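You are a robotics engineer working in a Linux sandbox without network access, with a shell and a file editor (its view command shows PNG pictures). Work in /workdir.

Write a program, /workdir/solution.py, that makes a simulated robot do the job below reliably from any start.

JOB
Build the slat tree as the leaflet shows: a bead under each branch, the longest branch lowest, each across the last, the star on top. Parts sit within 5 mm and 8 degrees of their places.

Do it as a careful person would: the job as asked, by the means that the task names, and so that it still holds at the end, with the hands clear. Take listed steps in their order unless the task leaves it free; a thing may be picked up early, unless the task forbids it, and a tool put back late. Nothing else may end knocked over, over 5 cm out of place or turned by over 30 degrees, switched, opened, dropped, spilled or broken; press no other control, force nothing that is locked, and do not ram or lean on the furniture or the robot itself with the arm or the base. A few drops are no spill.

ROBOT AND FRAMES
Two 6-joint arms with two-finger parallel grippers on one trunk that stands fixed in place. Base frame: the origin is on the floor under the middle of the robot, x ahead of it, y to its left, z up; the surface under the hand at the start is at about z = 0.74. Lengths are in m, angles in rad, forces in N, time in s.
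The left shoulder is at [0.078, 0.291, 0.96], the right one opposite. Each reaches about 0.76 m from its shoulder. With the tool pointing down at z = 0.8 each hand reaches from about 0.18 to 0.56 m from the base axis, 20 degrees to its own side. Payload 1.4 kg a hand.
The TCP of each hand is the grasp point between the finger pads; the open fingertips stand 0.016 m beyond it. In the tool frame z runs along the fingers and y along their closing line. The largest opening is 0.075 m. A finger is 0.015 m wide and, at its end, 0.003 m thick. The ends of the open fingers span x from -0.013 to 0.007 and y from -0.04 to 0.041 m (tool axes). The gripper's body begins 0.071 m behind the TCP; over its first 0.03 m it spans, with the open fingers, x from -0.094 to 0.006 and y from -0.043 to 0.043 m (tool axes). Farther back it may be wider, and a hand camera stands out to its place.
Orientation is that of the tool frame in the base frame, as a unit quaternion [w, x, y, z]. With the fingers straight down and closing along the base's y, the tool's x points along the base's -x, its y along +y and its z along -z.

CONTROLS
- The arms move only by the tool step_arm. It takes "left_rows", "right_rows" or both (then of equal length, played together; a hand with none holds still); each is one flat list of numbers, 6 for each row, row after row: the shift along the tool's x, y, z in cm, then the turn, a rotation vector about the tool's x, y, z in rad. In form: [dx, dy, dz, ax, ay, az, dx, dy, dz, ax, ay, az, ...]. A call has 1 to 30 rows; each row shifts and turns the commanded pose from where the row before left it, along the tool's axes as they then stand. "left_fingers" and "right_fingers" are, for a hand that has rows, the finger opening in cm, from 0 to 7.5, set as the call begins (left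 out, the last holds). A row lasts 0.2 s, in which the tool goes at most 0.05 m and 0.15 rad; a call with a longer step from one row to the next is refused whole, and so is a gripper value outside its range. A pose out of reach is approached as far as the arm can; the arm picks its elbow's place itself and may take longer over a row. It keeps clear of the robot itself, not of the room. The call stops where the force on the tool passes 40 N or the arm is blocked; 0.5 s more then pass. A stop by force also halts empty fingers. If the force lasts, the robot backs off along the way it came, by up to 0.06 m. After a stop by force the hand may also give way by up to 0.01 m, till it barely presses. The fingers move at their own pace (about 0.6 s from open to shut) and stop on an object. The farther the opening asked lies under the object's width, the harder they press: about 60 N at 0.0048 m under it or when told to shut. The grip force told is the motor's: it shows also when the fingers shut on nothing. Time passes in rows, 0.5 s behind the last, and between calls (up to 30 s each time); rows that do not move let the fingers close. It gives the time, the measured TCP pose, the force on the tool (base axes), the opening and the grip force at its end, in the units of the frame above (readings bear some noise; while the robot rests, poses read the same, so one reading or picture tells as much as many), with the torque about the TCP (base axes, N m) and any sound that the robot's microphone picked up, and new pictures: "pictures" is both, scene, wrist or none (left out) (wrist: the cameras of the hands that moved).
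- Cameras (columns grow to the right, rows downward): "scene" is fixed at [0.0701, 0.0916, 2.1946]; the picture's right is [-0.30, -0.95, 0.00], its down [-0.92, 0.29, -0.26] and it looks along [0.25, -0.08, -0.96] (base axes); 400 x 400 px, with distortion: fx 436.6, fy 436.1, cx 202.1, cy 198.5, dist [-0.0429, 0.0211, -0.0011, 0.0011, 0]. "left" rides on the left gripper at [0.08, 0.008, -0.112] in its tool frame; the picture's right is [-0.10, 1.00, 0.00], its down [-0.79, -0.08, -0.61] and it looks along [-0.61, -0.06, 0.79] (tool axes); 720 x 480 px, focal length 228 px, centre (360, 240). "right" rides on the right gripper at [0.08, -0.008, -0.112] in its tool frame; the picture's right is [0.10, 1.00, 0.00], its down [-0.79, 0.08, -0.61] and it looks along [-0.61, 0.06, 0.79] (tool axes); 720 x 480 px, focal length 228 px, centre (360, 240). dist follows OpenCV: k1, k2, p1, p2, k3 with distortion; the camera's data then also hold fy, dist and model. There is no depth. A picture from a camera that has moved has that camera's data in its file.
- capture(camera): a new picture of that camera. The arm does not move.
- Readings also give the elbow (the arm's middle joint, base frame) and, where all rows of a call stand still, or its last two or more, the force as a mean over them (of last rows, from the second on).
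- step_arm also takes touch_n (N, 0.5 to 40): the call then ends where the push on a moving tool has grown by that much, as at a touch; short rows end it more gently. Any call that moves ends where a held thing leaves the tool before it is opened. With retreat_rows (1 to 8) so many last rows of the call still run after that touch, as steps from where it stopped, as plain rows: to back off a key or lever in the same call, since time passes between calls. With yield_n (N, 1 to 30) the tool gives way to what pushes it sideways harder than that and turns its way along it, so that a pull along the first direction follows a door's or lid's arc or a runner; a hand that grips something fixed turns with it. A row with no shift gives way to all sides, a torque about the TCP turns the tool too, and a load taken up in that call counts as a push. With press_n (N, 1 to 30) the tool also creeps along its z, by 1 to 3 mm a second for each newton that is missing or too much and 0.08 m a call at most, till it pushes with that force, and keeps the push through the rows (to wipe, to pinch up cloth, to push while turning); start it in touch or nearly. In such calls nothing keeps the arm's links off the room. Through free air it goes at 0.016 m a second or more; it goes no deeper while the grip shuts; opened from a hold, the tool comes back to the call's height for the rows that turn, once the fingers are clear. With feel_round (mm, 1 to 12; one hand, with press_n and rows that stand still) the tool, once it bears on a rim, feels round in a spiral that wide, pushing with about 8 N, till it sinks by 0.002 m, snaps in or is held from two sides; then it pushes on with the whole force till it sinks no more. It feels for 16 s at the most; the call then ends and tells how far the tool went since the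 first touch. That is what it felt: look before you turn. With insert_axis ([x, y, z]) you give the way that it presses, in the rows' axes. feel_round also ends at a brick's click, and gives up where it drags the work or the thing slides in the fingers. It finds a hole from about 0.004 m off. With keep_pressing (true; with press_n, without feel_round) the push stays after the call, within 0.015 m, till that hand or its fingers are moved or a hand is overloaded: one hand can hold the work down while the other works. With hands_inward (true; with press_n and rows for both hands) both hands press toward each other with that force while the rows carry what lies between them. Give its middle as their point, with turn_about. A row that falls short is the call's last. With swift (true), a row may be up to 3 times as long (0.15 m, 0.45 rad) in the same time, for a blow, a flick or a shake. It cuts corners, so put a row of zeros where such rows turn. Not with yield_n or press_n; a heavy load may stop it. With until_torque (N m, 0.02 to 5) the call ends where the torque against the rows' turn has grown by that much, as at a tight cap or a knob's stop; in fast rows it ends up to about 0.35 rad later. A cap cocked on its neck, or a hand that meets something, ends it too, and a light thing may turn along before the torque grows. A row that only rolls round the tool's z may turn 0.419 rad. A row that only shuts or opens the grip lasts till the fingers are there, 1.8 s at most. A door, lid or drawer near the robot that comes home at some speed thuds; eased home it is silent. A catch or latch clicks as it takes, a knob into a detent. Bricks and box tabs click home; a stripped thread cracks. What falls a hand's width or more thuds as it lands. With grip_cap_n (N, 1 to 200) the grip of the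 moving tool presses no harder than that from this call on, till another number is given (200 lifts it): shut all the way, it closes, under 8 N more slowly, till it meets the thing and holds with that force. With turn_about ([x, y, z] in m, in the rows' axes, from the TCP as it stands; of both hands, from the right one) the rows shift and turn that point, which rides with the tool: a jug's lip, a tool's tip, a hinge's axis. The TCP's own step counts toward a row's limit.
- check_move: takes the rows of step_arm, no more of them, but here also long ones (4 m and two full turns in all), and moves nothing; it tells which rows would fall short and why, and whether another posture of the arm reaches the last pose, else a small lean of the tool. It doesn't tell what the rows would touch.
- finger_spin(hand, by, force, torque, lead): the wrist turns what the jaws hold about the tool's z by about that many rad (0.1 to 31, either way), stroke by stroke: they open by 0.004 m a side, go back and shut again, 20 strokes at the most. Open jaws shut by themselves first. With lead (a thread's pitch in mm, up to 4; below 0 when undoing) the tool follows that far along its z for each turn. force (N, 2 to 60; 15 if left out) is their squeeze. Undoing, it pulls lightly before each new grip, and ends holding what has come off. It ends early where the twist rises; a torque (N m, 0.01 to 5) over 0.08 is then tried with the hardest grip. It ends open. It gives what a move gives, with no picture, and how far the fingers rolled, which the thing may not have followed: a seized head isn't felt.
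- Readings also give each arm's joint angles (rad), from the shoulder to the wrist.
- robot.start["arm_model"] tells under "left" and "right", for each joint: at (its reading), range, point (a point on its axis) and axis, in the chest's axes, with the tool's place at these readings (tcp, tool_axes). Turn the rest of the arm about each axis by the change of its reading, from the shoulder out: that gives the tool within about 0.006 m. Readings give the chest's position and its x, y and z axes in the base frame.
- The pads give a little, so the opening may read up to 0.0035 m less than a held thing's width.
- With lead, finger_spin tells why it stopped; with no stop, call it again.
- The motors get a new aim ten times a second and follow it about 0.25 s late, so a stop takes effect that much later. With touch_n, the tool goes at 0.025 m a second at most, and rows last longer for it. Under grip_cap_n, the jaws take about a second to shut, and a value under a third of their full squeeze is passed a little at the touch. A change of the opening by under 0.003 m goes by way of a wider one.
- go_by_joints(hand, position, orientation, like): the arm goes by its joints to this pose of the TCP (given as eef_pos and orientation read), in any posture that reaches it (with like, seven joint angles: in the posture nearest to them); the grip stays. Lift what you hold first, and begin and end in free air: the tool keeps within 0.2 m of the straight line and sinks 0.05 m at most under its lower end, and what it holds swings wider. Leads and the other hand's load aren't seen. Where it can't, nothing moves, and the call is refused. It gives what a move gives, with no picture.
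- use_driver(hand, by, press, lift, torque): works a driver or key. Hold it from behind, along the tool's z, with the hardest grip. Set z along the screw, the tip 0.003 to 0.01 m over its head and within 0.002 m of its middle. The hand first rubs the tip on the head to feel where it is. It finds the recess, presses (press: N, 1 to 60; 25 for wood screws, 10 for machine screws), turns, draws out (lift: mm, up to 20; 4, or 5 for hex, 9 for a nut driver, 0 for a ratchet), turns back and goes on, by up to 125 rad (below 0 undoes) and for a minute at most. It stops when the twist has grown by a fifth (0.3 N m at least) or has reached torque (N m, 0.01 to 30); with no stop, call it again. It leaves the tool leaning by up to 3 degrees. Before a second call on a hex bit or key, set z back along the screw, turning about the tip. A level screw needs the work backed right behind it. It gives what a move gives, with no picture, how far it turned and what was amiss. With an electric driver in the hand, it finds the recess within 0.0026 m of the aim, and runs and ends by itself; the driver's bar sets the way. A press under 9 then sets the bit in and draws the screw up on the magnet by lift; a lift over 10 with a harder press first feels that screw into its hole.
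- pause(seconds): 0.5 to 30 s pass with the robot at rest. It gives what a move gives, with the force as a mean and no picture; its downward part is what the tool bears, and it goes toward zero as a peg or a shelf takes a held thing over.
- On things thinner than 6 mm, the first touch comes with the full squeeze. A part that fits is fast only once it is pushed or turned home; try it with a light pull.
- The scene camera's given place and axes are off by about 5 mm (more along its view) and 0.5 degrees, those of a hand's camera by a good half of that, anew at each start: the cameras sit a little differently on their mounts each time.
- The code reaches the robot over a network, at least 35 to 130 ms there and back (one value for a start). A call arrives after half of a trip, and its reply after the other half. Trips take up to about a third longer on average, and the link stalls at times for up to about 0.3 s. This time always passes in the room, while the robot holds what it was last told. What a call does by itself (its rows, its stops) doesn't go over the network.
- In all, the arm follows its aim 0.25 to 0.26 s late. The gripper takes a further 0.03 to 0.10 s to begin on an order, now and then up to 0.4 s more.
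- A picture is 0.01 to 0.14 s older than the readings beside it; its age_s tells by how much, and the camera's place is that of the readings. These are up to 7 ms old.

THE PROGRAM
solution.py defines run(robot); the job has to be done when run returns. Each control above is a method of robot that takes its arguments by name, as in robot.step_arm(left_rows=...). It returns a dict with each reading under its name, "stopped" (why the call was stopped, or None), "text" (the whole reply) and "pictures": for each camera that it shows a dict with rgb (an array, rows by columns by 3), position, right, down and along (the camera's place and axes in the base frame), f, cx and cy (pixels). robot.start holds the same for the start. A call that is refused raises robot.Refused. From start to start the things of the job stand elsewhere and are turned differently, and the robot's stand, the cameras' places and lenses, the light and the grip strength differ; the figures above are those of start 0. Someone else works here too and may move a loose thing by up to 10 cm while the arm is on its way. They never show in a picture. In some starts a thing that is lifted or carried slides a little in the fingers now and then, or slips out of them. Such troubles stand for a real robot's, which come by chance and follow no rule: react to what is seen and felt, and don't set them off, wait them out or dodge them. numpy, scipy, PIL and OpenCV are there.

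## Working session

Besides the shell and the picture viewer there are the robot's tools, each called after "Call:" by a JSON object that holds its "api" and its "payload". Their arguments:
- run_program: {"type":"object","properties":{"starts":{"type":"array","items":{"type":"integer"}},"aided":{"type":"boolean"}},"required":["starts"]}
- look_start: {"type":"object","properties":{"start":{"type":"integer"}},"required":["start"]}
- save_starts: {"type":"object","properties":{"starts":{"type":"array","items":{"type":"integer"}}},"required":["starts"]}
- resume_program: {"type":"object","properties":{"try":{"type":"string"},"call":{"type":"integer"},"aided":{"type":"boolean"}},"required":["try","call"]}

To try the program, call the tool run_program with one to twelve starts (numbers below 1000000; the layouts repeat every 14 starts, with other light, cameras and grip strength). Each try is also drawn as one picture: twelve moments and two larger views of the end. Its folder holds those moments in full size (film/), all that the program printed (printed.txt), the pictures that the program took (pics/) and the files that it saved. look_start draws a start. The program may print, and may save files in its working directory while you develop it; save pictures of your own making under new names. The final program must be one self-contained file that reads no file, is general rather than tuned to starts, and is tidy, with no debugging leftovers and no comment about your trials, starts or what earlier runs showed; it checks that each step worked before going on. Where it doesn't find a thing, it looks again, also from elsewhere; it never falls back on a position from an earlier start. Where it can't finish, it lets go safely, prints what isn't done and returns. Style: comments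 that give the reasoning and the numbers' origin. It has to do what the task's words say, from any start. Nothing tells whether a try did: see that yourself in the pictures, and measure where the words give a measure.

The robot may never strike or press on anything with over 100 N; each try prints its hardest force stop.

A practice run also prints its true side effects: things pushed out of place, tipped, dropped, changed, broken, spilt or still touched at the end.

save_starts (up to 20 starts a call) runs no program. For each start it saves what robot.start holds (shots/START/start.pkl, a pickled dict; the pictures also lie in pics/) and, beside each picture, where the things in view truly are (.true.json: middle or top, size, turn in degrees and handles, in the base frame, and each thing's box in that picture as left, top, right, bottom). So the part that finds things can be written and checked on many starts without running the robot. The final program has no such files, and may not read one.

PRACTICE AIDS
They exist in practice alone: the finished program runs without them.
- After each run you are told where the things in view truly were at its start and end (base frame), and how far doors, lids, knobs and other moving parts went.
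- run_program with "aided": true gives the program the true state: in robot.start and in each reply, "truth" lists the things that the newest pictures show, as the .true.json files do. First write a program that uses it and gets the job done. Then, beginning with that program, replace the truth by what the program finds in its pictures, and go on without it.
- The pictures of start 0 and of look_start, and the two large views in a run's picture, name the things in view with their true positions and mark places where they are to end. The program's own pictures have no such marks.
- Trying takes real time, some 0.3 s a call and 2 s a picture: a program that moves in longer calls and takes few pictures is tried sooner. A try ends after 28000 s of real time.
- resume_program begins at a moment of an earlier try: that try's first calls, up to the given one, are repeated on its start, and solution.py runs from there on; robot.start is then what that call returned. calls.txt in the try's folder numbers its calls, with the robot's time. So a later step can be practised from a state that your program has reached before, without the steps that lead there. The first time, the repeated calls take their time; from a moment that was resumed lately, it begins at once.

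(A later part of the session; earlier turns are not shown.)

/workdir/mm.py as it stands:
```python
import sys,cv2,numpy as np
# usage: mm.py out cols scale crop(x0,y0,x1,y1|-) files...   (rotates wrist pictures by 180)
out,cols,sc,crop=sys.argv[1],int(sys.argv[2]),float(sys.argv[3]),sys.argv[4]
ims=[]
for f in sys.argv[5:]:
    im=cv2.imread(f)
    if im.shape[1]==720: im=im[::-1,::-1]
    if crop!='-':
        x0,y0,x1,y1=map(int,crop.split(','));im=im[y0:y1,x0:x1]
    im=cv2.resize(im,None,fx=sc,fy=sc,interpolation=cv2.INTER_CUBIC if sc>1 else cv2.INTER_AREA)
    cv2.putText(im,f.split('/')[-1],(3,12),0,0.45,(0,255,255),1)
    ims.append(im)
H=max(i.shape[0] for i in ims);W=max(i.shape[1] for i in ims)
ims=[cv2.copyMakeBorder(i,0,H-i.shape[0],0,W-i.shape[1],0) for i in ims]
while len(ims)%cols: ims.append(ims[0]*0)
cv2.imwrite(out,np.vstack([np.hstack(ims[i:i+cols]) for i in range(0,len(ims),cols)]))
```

Call:
{"api": "run_program", "payload": {"starts": [7,8,9,10,11,12,13], "aided": true}}

```text
start 7: the program ran to its end; ended at 47 s after 11 calls; force stops 0; side effects: none; picture: runs/006_start7/film.png
truly, at the start (base frame, m): log slice stand middle [0.355, 0.065, 0.758], turned 12.0 degrees; square tree trunk middle [0.445, -0.25, 0.749], turned -90.0 degrees; tree bead middle [0.691, -0.275, 0.748], turned -174.0 degrees; tree branch middle [0.397, 0.246, 0.75], turned 47.0 degrees; tree bead middle [0.301, -0.546, 0.748], turned 84.0 degrees; tree branch middle [0.555, 0.259, 0.75], turned 84.0 degrees; tree bead middle [0.405, -0.132, 0.748], turned 177.0 degrees; tree branch middle [0.536, 0.075, 0.746], turned -110.0 degrees; tree bead middle [0.597, -0.09, 0.748], turned 176.0 degrees; tree branch middle [0.497, 0.364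, 0.75], turned -92.0 degrees; tree bead middle [0.269, -0.425, 0.748], turned 156.0 degrees; tree branch middle [0.493, 0.232, 0.75], turned -92.0 degrees; tree bead middle [0.266, -0.335, 0.748], turned 35.0 degrees; tree branch middle [0.369, 0.372, 0.75], turned -25.0 degrees; tree bead middle [0.322, -0.115, 0.748], turned 166.0 degrees; tree branch middle [0.75, 0.253, 0.746], turned 26.0 degrees
truly, at the end (base frame, m): log slice stand middle [0.355, 0.065, 0.758], turned 12.0 degrees; square tree trunk middle [0.445, -0.25, 0.749], turned -90.0 degrees; tree bead middle [0.691, -0.275, 0.748], turned -174.0 degrees; tree branch middle [0.397, 0.246, 0.75], turned 47.0 degrees; tree bead middle [0.301, -0.546, 0.748], turned 84.0 degrees; tree branch middle [0.555, 0.259, 0.75], turned 84.0 degrees; tree bead middle [0.405, -0.132, 0.748], turned 177.0 degrees; tree branch middle [0.536, 0.075, 0.746], turned -110.0 degrees; tree bead middle [0.597, -0.09, 0.748], turned 176.0 degrees; tree branch middle [0.497, 0.364, 0.75], turned -92.0 degrees; tree bead middle [0.269, -0.425, 0.748], turned 156.0 degrees; tree branch middle [0.493, 0.232, 0.75], turned -92.0 degrees; tree bead middle [0.266, -0.335, 0.748], turned 35.0 degrees; tree branch middle [0.369, 0.372, 0.75], turned -25.0 degrees; tree bead middle [0.322, -0.115, 0.748], turned 166.0 degrees; tree branch middle [0.75, 0.253, 0.746], turned 26.0 degrees

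start 8: the program ran to its end; ended at 48 s after 11 calls; force stops 0; side effects: none; picture: runs/006_start8/film.png
truly, at the start (base frame, m): log slice stand middle [0.461, -0.004, 0.758], turned -13.0 degrees; square tree trunk middle [0.495, -0.15, 0.749], turned -90.0 degrees; tree bead middle [0.346, -0.02, 0.748], turned 2.0 degrees; tree branch middle [0.669, 0.055, 0.746], turned 85.0 degrees; tree bead middle [0.502, -0.41, 0.748], turned -98.0 degrees; tree branch middle [0.607, 0.425, 0.75], turned -90.0 degrees; tree bead middle [0.35, -0.433, 0.748], turned 77.0 degrees; tree branch middle [0.345, 0.137, 0.746], turned -99.0 degrees; tree bead middle [0.738, -0.226, 0.748], turned 68.0 degrees; tree branch middle [0.581, 0.608, 0.746], turned -12.0 degrees; tree bead middle [0.482, -0.197, 0.752], turned 57.0 degrees; tree branch middle [0.601, 0.201, 0.746], turned -106.0 degrees; tree bead middle [0.313, -0.17, 0.748], turned 52.0 degrees; tree branch middle [0.318, 0.445, 0.746], turned -74.0 degrees; tree bead middle [0.599, -0.041, 0.748], turned -106.0 degrees; tree branch middle [0.498, 0.195, 0.746], turned 72.0 degrees
truly, at the end (base frame, m): log slice stand middle [0.461, -0.004, 0.758], turned -13.0 degrees; square tree trunk middle [0.495, -0.15, 0.749], turned -90.0 degrees; tree bead middle [0.346, -0.02, 0.748], turned 2.0 degrees; tree branch middle [0.669, 0.055, 0.746], turned 85.0 degrees; tree bead middle [0.502, -0.41, 0.748], turned -98.0 degrees; tree branch middle [0.607, 0.425, 0.75], turned -90.0 degrees; tree bead middle [0.35, -0.433, 0.748], turned 77.0 degrees; tree branch middle [0.345, 0.137, 0.746], turned -99.0 degrees; tree bead middle [0.738, -0.226, 0.748], turned 68.0 degrees; tree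 branch middle [0.581, 0.608, 0.746], turned -12.0 degrees; tree bead middle [0.482, -0.197, 0.752], turned 57.0 degrees; tree branch middle [0.601, 0.201, 0.746], turned -106.0 degrees; tree bead middle [0.313, -0.17, 0.748], turned 52.0 degrees; tree branch middle [0.318, 0.445, 0.746], turned -74.0 degrees; tree bead middle [0.599, -0.041, 0.748], turned -106.0 degrees; tree branch middle [0.498, 0.195, 0.746], turned 72.0 degrees

start 9: the program ran to its end; ended at 45 s after 11 calls; force stops 0; side effects: none; picture: runs/006_start9/film.png
truly, at the start (base frame, m): log slice stand middle [0.487, 0.0, 0.758], turned 91.0 degrees; square tree trunk middle [0.415, -0.2, 0.749], turned -90.0 degrees; tree bead middle [0.378, -0.463, 0.748], turned 25.0 degrees; tree branch middle [0.281, -0.039, 0.746], turned 85.0 degrees; tree bead middle [0.432, -0.116, 0.748], turned 148.0 degrees; tree branch middle [0.323, 0.339, 0.75], turned -92.0 degrees; tree bead middle [0.707, -0.339, 0.748], turned 6.0 degrees; tree branch middle [0.447, 0.392, 0.75], turned -90.0 degrees; tree bead middle [0.434, -0.469, 0.748], turned 55.0 degrees; tree bead middle [0.214, -0.332, 0.748], turned 113.0 degrees; tree branch middle [0.435, 0.527, 0.746], turned -4.0 degrees; tree bead middle [0.278, -0.488, 0.748], turned 80.0 degrees; tree branch middle [0.392, 0.116, 0.746], turned 131.0 degrees; tree bead middle [0.358, -0.001, 0.748], turned -126.0 degrees; tree branch middle [0.382, 0.385, 0.75], turned 155.0 degrees; tree top star middle [0.23, -0.245, 0.771], turned 1.0 degrees
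truly, at the end (base frame, m): log slice stand middle [0.487, 0.0, 0.758], turned 91.0 degrees; square tree trunk middle [0.415, -0.2, 0.749], turned -90.0 degrees; tree bead middle [0.378, -0.463, 0.748], turned 25.0 degrees; tree branch middle [0.281, -0.039, 0.746], turned 85.0 degrees; tree bead middle [0.432, -0.116, 0.748], turned 148.0 degrees; tree branch middle [0.323, 0.339, 0.75], turned -92.0 degrees; tree bead middle [0.707, -0.339, 0.748], turned 6.0 degrees; tree branch middle [0.447, 0.392, 0.75], turned -90.0 degrees; tree bead middle [0.434, -0.469, 0.748], turned 55.0 degrees; tree branch middle [0.219, 0.532, 0.746], turned 78.0 degrees; tree bead middle [0.214, -0.332, 0.748], turned 113.0 degrees; tree bead middle [0.278, -0.488, 0.748], turned 80.0 degrees; tree bead middle [0.358, -0.001, 0.748], turned -126.0 degrees; tree branch middle [0.382, 0.385, 0.75], turned 155.0 degrees; tree top star middle [0.23, -0.245, 0.771], turned 1.0 degrees; tree branch tray middle [0.395, 0.335, 0.747], turned -90.0 degrees

start 10: the program ran to its end; ended at 45 s after 11 calls; force stops 0; side effects: none; picture: runs/006_start10/film.png
truly, at the start (base frame, m): log slice stand middle [0.44, 0.027, 0.758], turned -2.0 degrees; square tree trunk middle [0.545, -0.2, 0.749], turned -90.0 degrees; tree bead middle [0.457, -0.083, 0.748], turned 96.0 degrees; tree branch middle [0.56, 0.4, 0.75], turned -89.0 degrees; tree bead middle [0.515, -0.089, 0.748], turned -15.0 degrees; tree branch middle [0.368, 0.356, 0.746], turned -86.0 degrees; tree bead middle [0.492, -0.291, 0.752], turned 19.0 degrees; tree branch middle [0.462, 0.385, 0.75], turned 51.0 degrees; tree bead middle [0.601, -0.327, 0.752], turned 179.0 degrees;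 tree branch middle [0.647, 0.465, 0.75], turned 171.0 degrees; tree bead middle [0.365, -0.271, 0.748], turned -164.0 degrees; tree branch middle [0.655, 0.127, 0.746], turned -61.0 degrees; tree bead middle [0.502, -0.398, 0.752], turned 167.0 degrees; tree branch middle [0.572, 0.167, 0.746], turned -2.0 degrees; tree bead middle [0.629, -0.278, 0.752], turned 101.0 degrees; tree branch middle [0.455, 0.144, 0.746], turned -177.0 degrees
truly, at the end (base frame, m): log slice stand middle [0.44, 0.027, 0.758], turned -2.0 degrees; square tree trunk middle [0.545, -0.2, 0.749], turned -90.0 degrees; tree bead middle [0.457, -0.083, 0.748], turned 96.0 degrees; tree branch middle [0.56, 0.4, 0.75], turned -89.0 degrees; tree bead middle [0.515, -0.089, 0.748], turned -15.0 degrees; tree branch middle [0.368, 0.356, 0.746], turned -86.0 degrees; tree bead middle [0.492, -0.291, 0.752], turned 19.0 degrees; tree branch middle [0.462, 0.385, 0.75], turned 51.0 degrees; tree bead middle [0.601, -0.327, 0.752], turned 179.0 degrees; tree branch middle [0.647, 0.465, 0.75], turned 171.0 degrees; tree bead middle [0.365, -0.271, 0.748], turned -164.0 degrees; tree branch middle [0.655, 0.127, 0.746], turned -61.0 degrees; tree bead middle [0.502, -0.398, 0.752], turned 167.0 degrees; tree branch middle [0.572, 0.167, 0.746], turned -2.0 degrees; tree bead middle [0.629, -0.278, 0.752], turned 101.0 degrees; tree branch middle [0.455, 0.144, 0.746], turned -177.0 degrees

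start 11: the program ran to its end; ended at 46 s after 11 calls; force stops 0; side effects: none; picture: runs/006_start11/film.png
truly, at the start (base frame, m): log slice stand middle [0.386, -0.182, 0.758], turned 63.0 degrees; square tree trunk middle [0.395, -0.35, 0.749], turned -90.0 degrees; tree bead middle [0.264, -0.44, 0.752], turned 178.0 degrees; tree branch middle [0.296, -0.031, 0.746], turned -16.0 degrees; tree bead middle [0.324, -0.623, 0.748], turned -32.0 degrees; tree branch middle [0.507, 0.225, 0.75], turned -90.0 degrees; tree bead middle [0.554, -0.267, 0.748], turned 92.0 degrees; tree branch middle [0.283, 0.135, 0.75], turned -90.0 degrees; tree bead middle [0.245, -0.181, 0.748], turned -63.0 degrees; tree branch middle [0.617, 0.208, 0.746], turned -41.0 degrees; tree bead middle [0.218, -0.472, 0.748], turned 120.0 degrees; tree branch middle [0.532, -0.106, 0.746], turned 7.0 degrees; tree bead middle [0.253, -0.253, 0.748], turned 135.0 degrees; tree branch middle [0.335, 0.25, 0.75], turned 18.0 degrees; tree bead middle [0.512, -0.54, 0.752], turned -163.0 degrees; tree branch middle [0.212, 0.255, 0.746], turned 104.0 degrees
truly, at the end (base frame, m): log slice stand middle [0.386, -0.182, 0.758], turned 63.0 degrees; square tree trunk middle [0.395, -0.35, 0.749], turned -90.0 degrees; tree bead middle [0.264, -0.44, 0.752], turned 178.0 degrees; tree branch middle [0.296, -0.031, 0.746], turned -16.0 degrees; tree bead middle [0.324, -0.623, 0.748], turned -32.0 degrees; tree branch middle [0.507, 0.225, 0.75], turned -90.0 degrees; tree bead middle [0.554, -0.267, 0.748], turned 92.0 degrees; tree branch middle [0.283, 0.135, 0.75], turned -90.0 degrees; tree bead middle [0.245, -0.181, 0.748], turned -63.0 degrees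; tree branch middle [0.617, 0.208, 0.746], turned -41.0 degrees; tree bead middle [0.218, -0.472, 0.748], turned 120.0 degrees; tree branch middle [0.532, -0.106, 0.746], turned 7.0 degrees; tree bead middle [0.253, -0.253, 0.748], turned 135.0 degrees; tree branch middle [0.335, 0.25, 0.75], turned 18.0 degrees; tree bead middle [0.512, -0.54, 0.752], turned -163.0 degrees; tree branch middle [0.212, 0.255, 0.746], turned 104.0 degrees

start 12: the program ran to its end; ended at 45 s after 11 calls; force stops 0; side effects: none; picture: runs/006_start12/film.png
truly, at the start (base frame, m): log slice stand middle [0.548, 0.033, 0.758], turned -61.0 degrees; square tree trunk middle [0.517, -0.315, 0.749], turned -83.0 degrees; tree bead middle [0.605, -0.376, 0.752], turned 1.0 degrees; tree branch middle [0.495, 0.285, 0.75], turned -90.0 degrees; tree bead middle [0.478, -0.178, 0.748], turned -127.0 degrees; tree branch middle [0.607, 0.325, 0.75], turned -90.0 degrees; tree bead middle [0.391, -0.392, 0.752], turned 174.0 degrees; tree branch middle [0.375, 0.268, 0.75], turned -94.0 degrees; tree bead middle [0.387, -0.103, 0.748], turned 92.0 degrees; tree branch middle [0.388, 0.118, 0.746], turned 157.0 degrees; tree bead middle [0.496, -0.09, 0.748], turned -27.0 degrees; tree branch middle [0.432, 0.008, 0.746], turned -86.0 degrees; tree bead middle [0.387, -0.18, 0.748], turned 28.0 degrees; tree branch middle [0.379, 0.486, 0.746], turned 144.0 degrees; tree bead middle [0.669, -0.101, 0.748], turned 13.0 degrees; tree branch middle [0.551, 0.22, 0.75], turned 169.0 degrees
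truly, at the end (base frame, m): log slice stand middle [0.548, 0.033, 0.758], turned -61.0 degrees; square tree trunk middle [0.517, -0.315, 0.749], turned -83.0 degrees; tree bead middle [0.605, -0.376, 0.752], turned 1.0 degrees; tree branch middle [0.495, 0.285, 0.75], turned -90.0 degrees; tree bead middle [0.478, -0.178, 0.748], turned -127.0 degrees; tree branch middle [0.607, 0.325, 0.75], turned -90.0 degrees; tree bead middle [0.391, -0.392, 0.752], turned 174.0 degrees; tree branch middle [0.375, 0.268, 0.75], turned -94.0 degrees; tree bead middle [0.387, -0.103, 0.748], turned 92.0 degrees; tree branch middle [0.388, 0.118, 0.746], turned 157.0 degrees; tree bead middle [0.496, -0.09, 0.748], turned -27.0 degrees; tree branch middle [0.432, 0.008, 0.746], turned -86.0 degrees; tree bead middle [0.387, -0.18, 0.748], turned 28.0 degrees; tree branch middle [0.379, 0.486, 0.746], turned 144.0 degrees; tree bead middle [0.669, -0.101, 0.748], turned 13.0 degrees; tree branch middle [0.551, 0.22, 0.75], turned 169.0 degrees

start 13: the program ran to its end; ended at 47 s after 11 calls; force stops 0; side effects: none; picture: runs/006_start13/film.png
truly, at the start (base frame, m): log slice stand middle [0.464, 0.013, 0.758], turned -90.0 degrees; square tree trunk middle [0.445, -0.15, 0.749], turned -90.0 degrees; tree bead middle [0.557, -0.352, 0.752], turned 67.0 degrees; tree branch middle [0.405, 0.418, 0.75], turned 96.0 degrees; tree bead middle [0.333, 0.003, 0.748], turned 17.0 degrees; tree branch middle [0.551, 0.442, 0.75], turned -90.0 degrees; tree bead middle [0.282, 0.013, 0.748], turned -101.0 degrees; tree branch middle [0.328, 0.35, 0.75], turned -90.0 degrees; tree bead middle [0.619, 0.022, 0.748], turned -50.0 degrees; tree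 branch middle [0.359, 0.12, 0.746], turned -2.0 degrees; tree bead middle [0.397, -0.347, 0.752], turned 44.0 degrees; tree branch middle [0.607, 0.104, 0.746], turned 160.0 degrees; tree bead middle [0.397, -0.435, 0.748], turned -127.0 degrees; tree branch middle [0.391, 0.559, 0.746], turned -154.0 degrees; tree bead middle [0.541, -0.247, 0.752], turned 125.0 degrees; tree branch middle [0.741, 0.381, 0.746], turned 21.0 degrees
truly, at the end (base frame, m): log slice stand middle [0.464, 0.013, 0.758], turned -90.0 degrees; square tree trunk middle [0.445, -0.15, 0.749], turned -90.0 degrees; tree bead middle [0.557, -0.352, 0.752], turned 67.0 degrees; tree branch middle [0.405, 0.418, 0.75], turned 96.0 degrees; tree bead middle [0.333, 0.003, 0.748], turned 17.0 degrees; tree branch middle [0.551, 0.442, 0.75], turned -90.0 degrees; tree bead middle [0.282, 0.013, 0.748], turned -101.0 degrees; tree branch middle [0.328, 0.35, 0.75], turned -90.0 degrees; tree bead middle [0.619, 0.022, 0.748], turned -50.0 degrees; tree branch middle [0.359, 0.12, 0.746], turned -2.0 degrees; tree bead middle [0.397, -0.347, 0.752], turned 44.0 degrees; tree branch middle [0.607, 0.104, 0.746], turned 160.0 degrees; tree bead middle [0.397, -0.435, 0.748], turned -127.0 degrees; tree branch middle [0.391, 0.559, 0.746], turned -154.0 degrees; tree bead middle [0.541, -0.247, 0.752], turned 125.0 degrees; tree branch middle [0.741, 0.381, 0.746], turned 21.0 degrees
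```

```bash
cd /workdir; ls runs runs/005_start0/pics | head -80; python3 mm.py v1.png 3 0.75 - $(ls runs/005_start0/pics/*left.png)
```

```text
runs:
002_start0
003_start0
003_start12
003_start3
003_start5
005_start0
005_start1
005_start2
005_start3
005_start4
005_start5
005_start6
006_start10
006_start11
006_start12
006_start13
006_start7
006_start8
006_start9

runs/005_start0/pics:
000_left.json
000_left.png
000_right.json
000_right.png
000_scene.json
000_scene.png
001_left.json
001_left.png
001_right.json
001_right.png
002_left.json
002_left.png
002_right.json
002_right.png
004_left.json
004_left.png
004_right.json
004_right.png
005_left.json
005_left.png
005_right.json
005_right.png
007_left.json
007_left.png
007_right.json
007_right.png
008_left.json
008_left.png
008_right.json
008_right.png
010_left.json
010_left.png
010_right.json
010_right.png
012_left.json
012_left.png
012_right.json
012_right.png
013_left.json
013_left.png
013_right.json
013_right.png
015_left.json
015_left.png
015_right.json
015_right.png
016_left.json
016_left.png
016_right.json
016_right.png
```

View /workdir/v1.png

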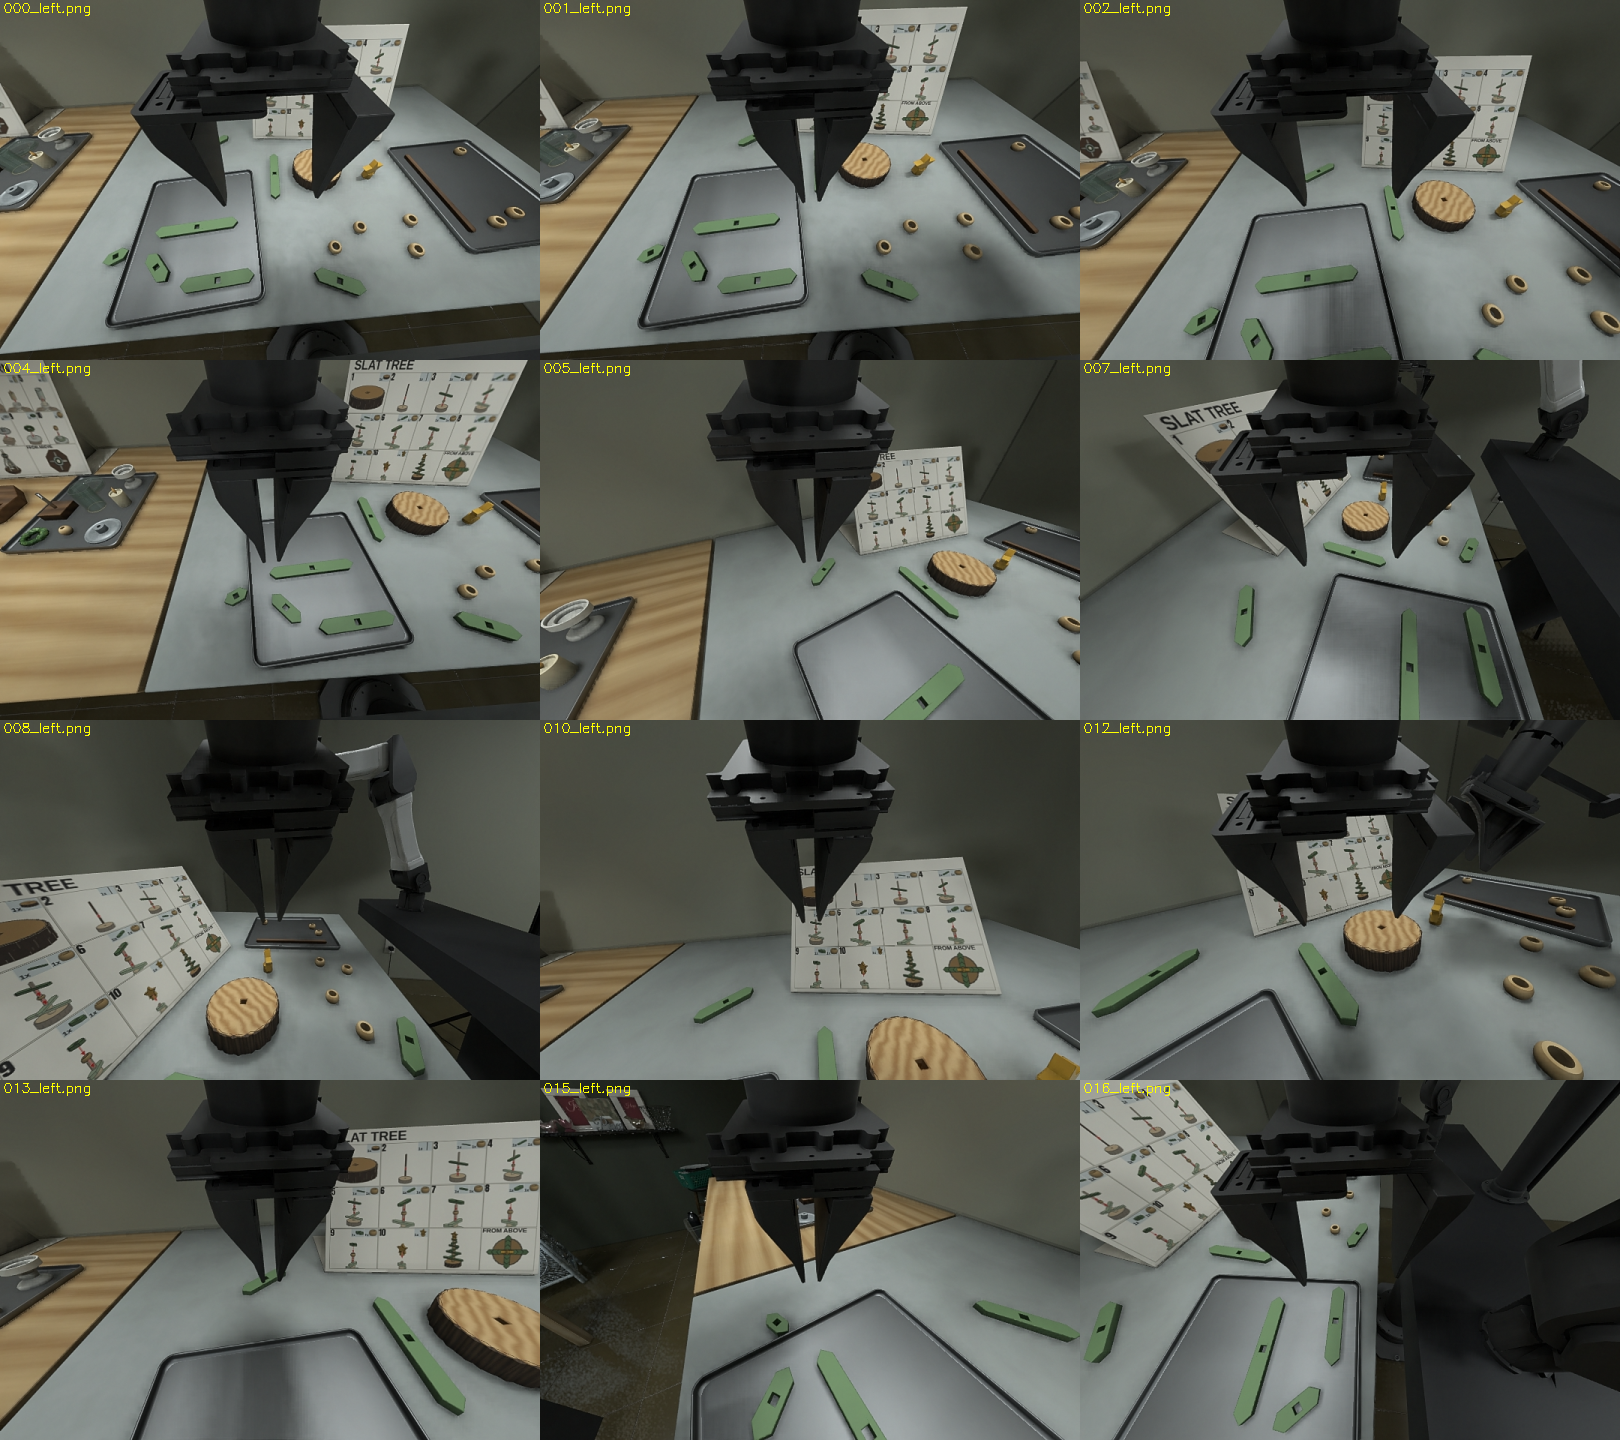

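```bash
cd /workdir; cat > dev/q1.py <<'E'
import pickle,cv2,numpy as np,glob,json
for s in (0,5,9,17,26):
    r=pickle.load(open(f'shots/{s}/start.pkl','rb'));p=r['pictures']['left'];print({k:v for k,v in p.items() if k in('f','cx','cy','dist','age_s','fy')})
L=pickle.load(open('runs/006_start9/log.pkl','rb'))
seen={}
for d in glob.glob('runs/00[56]_start*'):
  for e in pickle.load(open(d+'/log.pkl','rb')):
    for t in e[2].get('truth',[]):
        if t['name'] not in('tree bead','tree branch','log slice stand','square tree trunk'): seen[d,t['name']]=t
for k,t in sorted(seen.items()):print(k[0],t)
print(L[3][2]['text'][:900])
ims=[]
for f,(x,y) in (('runs/005_start0/pics/010_left.png',(510,420)),('runs/005_start0/pics/013_left.png',(650,320)),('runs/005_start0/pics/008_left.png',(325,380)),('runs/005_start0/pics/012_left.png',(235,400))):
    im=cv2.imread(f)[::-1,::-1][y-60:y+60,x-70:x+70];ims.append(cv2.resize(im,None,fx=4,fy=4,interpolation=cv2.INTER_CUBIC))
cv2.imwrite('v1.png',np.vstack([np.hstack(ims[:2]),np.hstack(ims[2:])]))
E
python3 dev/q1.py
```

```text
{'f': 227.7, 'cx': 360.0, 'cy': 240.0, 'age_s': 0.087}
{'f': 227.7, 'cx': 360.0, 'cy': 240.0, 'age_s': 0.027}
{'f': 227.7, 'cx': 360.0, 'cy': 240.0, 'age_s': 0.037}
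{'f': 227.7, 'cx': 360.0, 'cy': 240.0, 'age_s': 0.026}
{'f': 227.7, 'cx': 360.0, 'cy': 240.0, 'age_s': 0.107}
runs/005_start2 {'name': 'slat tree leaflet', 'centre': [0.658, -0.078, 0.873], 'size': [0.42, 0.193, 0.265], 'yaw': -94.0, 'tilt': 0, 'foot_top_z': [0.74, 1.005]}
runs/005_start2 {'name': 'tree bead tray', 'centre': [0.345, -0.395, 0.747], 'size': [0.27, 0.31, 0.014], 'yaw': -90.0, 'tilt': 0, 'foot_top_z': [0.74, 0.754]}
runs/005_start2 {'name': 'tree branch tray', 'centre': [0.345, 0.235, 0.747], 'size': [0.27, 0.31, 0.014], 'yaw': -90.0, 'tilt': 0, 'foot_top_z': [0.74, 0.754]}
runs/005_start2 {'name': 'tree top star', 'centre': [0.608, -0.356, 0.771], 'size': [0.055, 0.024, 0.062], 'yaw': 38.0, 'tilt': 0, 'foot_top_z': [0.74, 0.802]}
runs/005_start4 {'name': 'tree top star', 'centre': [0.536, -0.453, 0.775], 'size': [0.055, 0.024, 0.062], 'yaw': 82.0, 'tilt': 0, 'foot_top_z': [0.744, 0.806]}
runs/005_start5 {'name': 'tree top star', 'centre': [0.496, -0.425, 0.771], 'size': [0.055, 0.024, 0.062], 'yaw': 115.0, 'tilt': 0, 'foot_top_z': [0.74, 0.802]}
runs/005_start6 {'name': 'tree top star', 'centre': [0.658, -0.278, 0.771], 'size': [0.055, 0.024, 0.062], 'yaw': 61.0, 'tilt': 0, 'foot_top_z': [0.74, 0.802]}
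runs/006_start10 {'name': 'tree top star', 'centre': [0.731, -0.279, 0.771], 'size': [0.055, 0.024, 0.062], 'yaw': -127.0, 'tilt': 0, 'foot_top_z': [0.74, 0.802]}
runs/006_start11 {'name': 'tree top star', 'centre': [0.586, -0.345, 0.771], 'size': [0.055, 0.024, 0.062], 'yaw': 71.0, 'tilt': 0, 'foot_top_z': [0.74, 0.802]}
runs/006_start13 {'name': 'tree top star', 'centre': [0.733, -0.217, 0.771], 'size': [0.055, 0.024, 0.062], 'yaw': 77.0, 'tilt': 0, 'foot_top_z': [0.74, 0.802]}
runs/006_start7 {'name': 'tree top star', 'centre': [0.713, -0.333, 0.771], 'size': [0.055, 0.024, 0.062], 'yaw': -26.0, 'tilt': 0, 'foot_top_z': [0.74, 0.802]}
runs/006_start8 {'name': 'tree bead tray', 'centre': [0.495, -0.245, 0.747], 'size': [0.27, 0.31, 0.014], 'yaw': -90.0, 'tilt': 0, 'foot_top_z': [0.74, 0.754]}
runs/006_start8 {'name': 'tree top star', 'centre': [0.577, -0.269, 0.775], 'size': [0.055, 0.024, 0.062], 'yaw': -57.0, 'tilt': 0, 'foot_top_z': [0.744, 0.806]}
runs/006_start9 {'name': 'slat tree leaflet', 'centre': [0.694, 0.06, 0.873], 'size': [0.42, 0.193, 0.265], 'yaw': -92.0, 'tilt': 0, 'foot_top_z': [0.74, 1.005]}
runs/006_start9 {'name': 'tree bead tray', 'centre': [0.415, -0.295, 0.747], 'size': [0.27, 0.31, 0.014], 'yaw': -90.0, 'tilt': 0, 'foot_top_z': [0.74, 0.754]}
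runs/006_start9 {'name': 'tree branch tray', 'centre': [0.395, 0.335, 0.747], 'size': [0.27, 0.31, 0.014], 'yaw': -90.0, 'tilt': 0, 'foot_top_z': [0.74, 0.754]}
runs/006_start9 {'name': 'tree top star', 'centre': [0.23, -0.245, 0.771], 'size': [0.055, 0.024, 0.062], 'yaw': 1.0, 'tilt': 0, 'foot_top_z': [0.74, 0.802]}
t: 8.8
left_eef_pos: [0.2925, 0.422, 0.9685]
left_orientation: [-0.004, -0.006, 1.0, 0.008]
left_contact_force: [3.4, 0.8, 1.0]
left_mean force: [4.03, 0.92, 1.15]
left_moment: [0.09, -0.02, 0.11]
left_gripper_width: 0.0092
left_grip_force: 0.1
left_joint angles: [-0.407, 0.117, 0.0, 1.749, 1.278, 1.588, -0.394]
left_elbow: [0.1054, 0.3209, 1.2195]
right_eef_pos: [0.2922, -0.4222, 0.9683]
right_orientation: [-0.002, 0.002, 1.0, -0.006]
right_contact_force: [5.5, -1.2, 1.1]
right_mean force: [5.3, -1.51, 1.44]
right_moment: [-0.07, -0.03, -0.06]
right_gripper_width: 0.01
right_grip_force: 0.1
right_joint angles: [-0.408, 0.115, 0.0, 1.752, 1.276, 1.585, -0.405]
right_elbow: [0.1071, -0.3198, 1.2236]
left joints allow a turn about the tool's z of: [1.571, -2.618]
right joints allow a turn about the tool's z of: [2.618, -1.571]
chest position: [0.0001, -0.0002, 0.9601]
chest axes: [[1.0, 0.
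```

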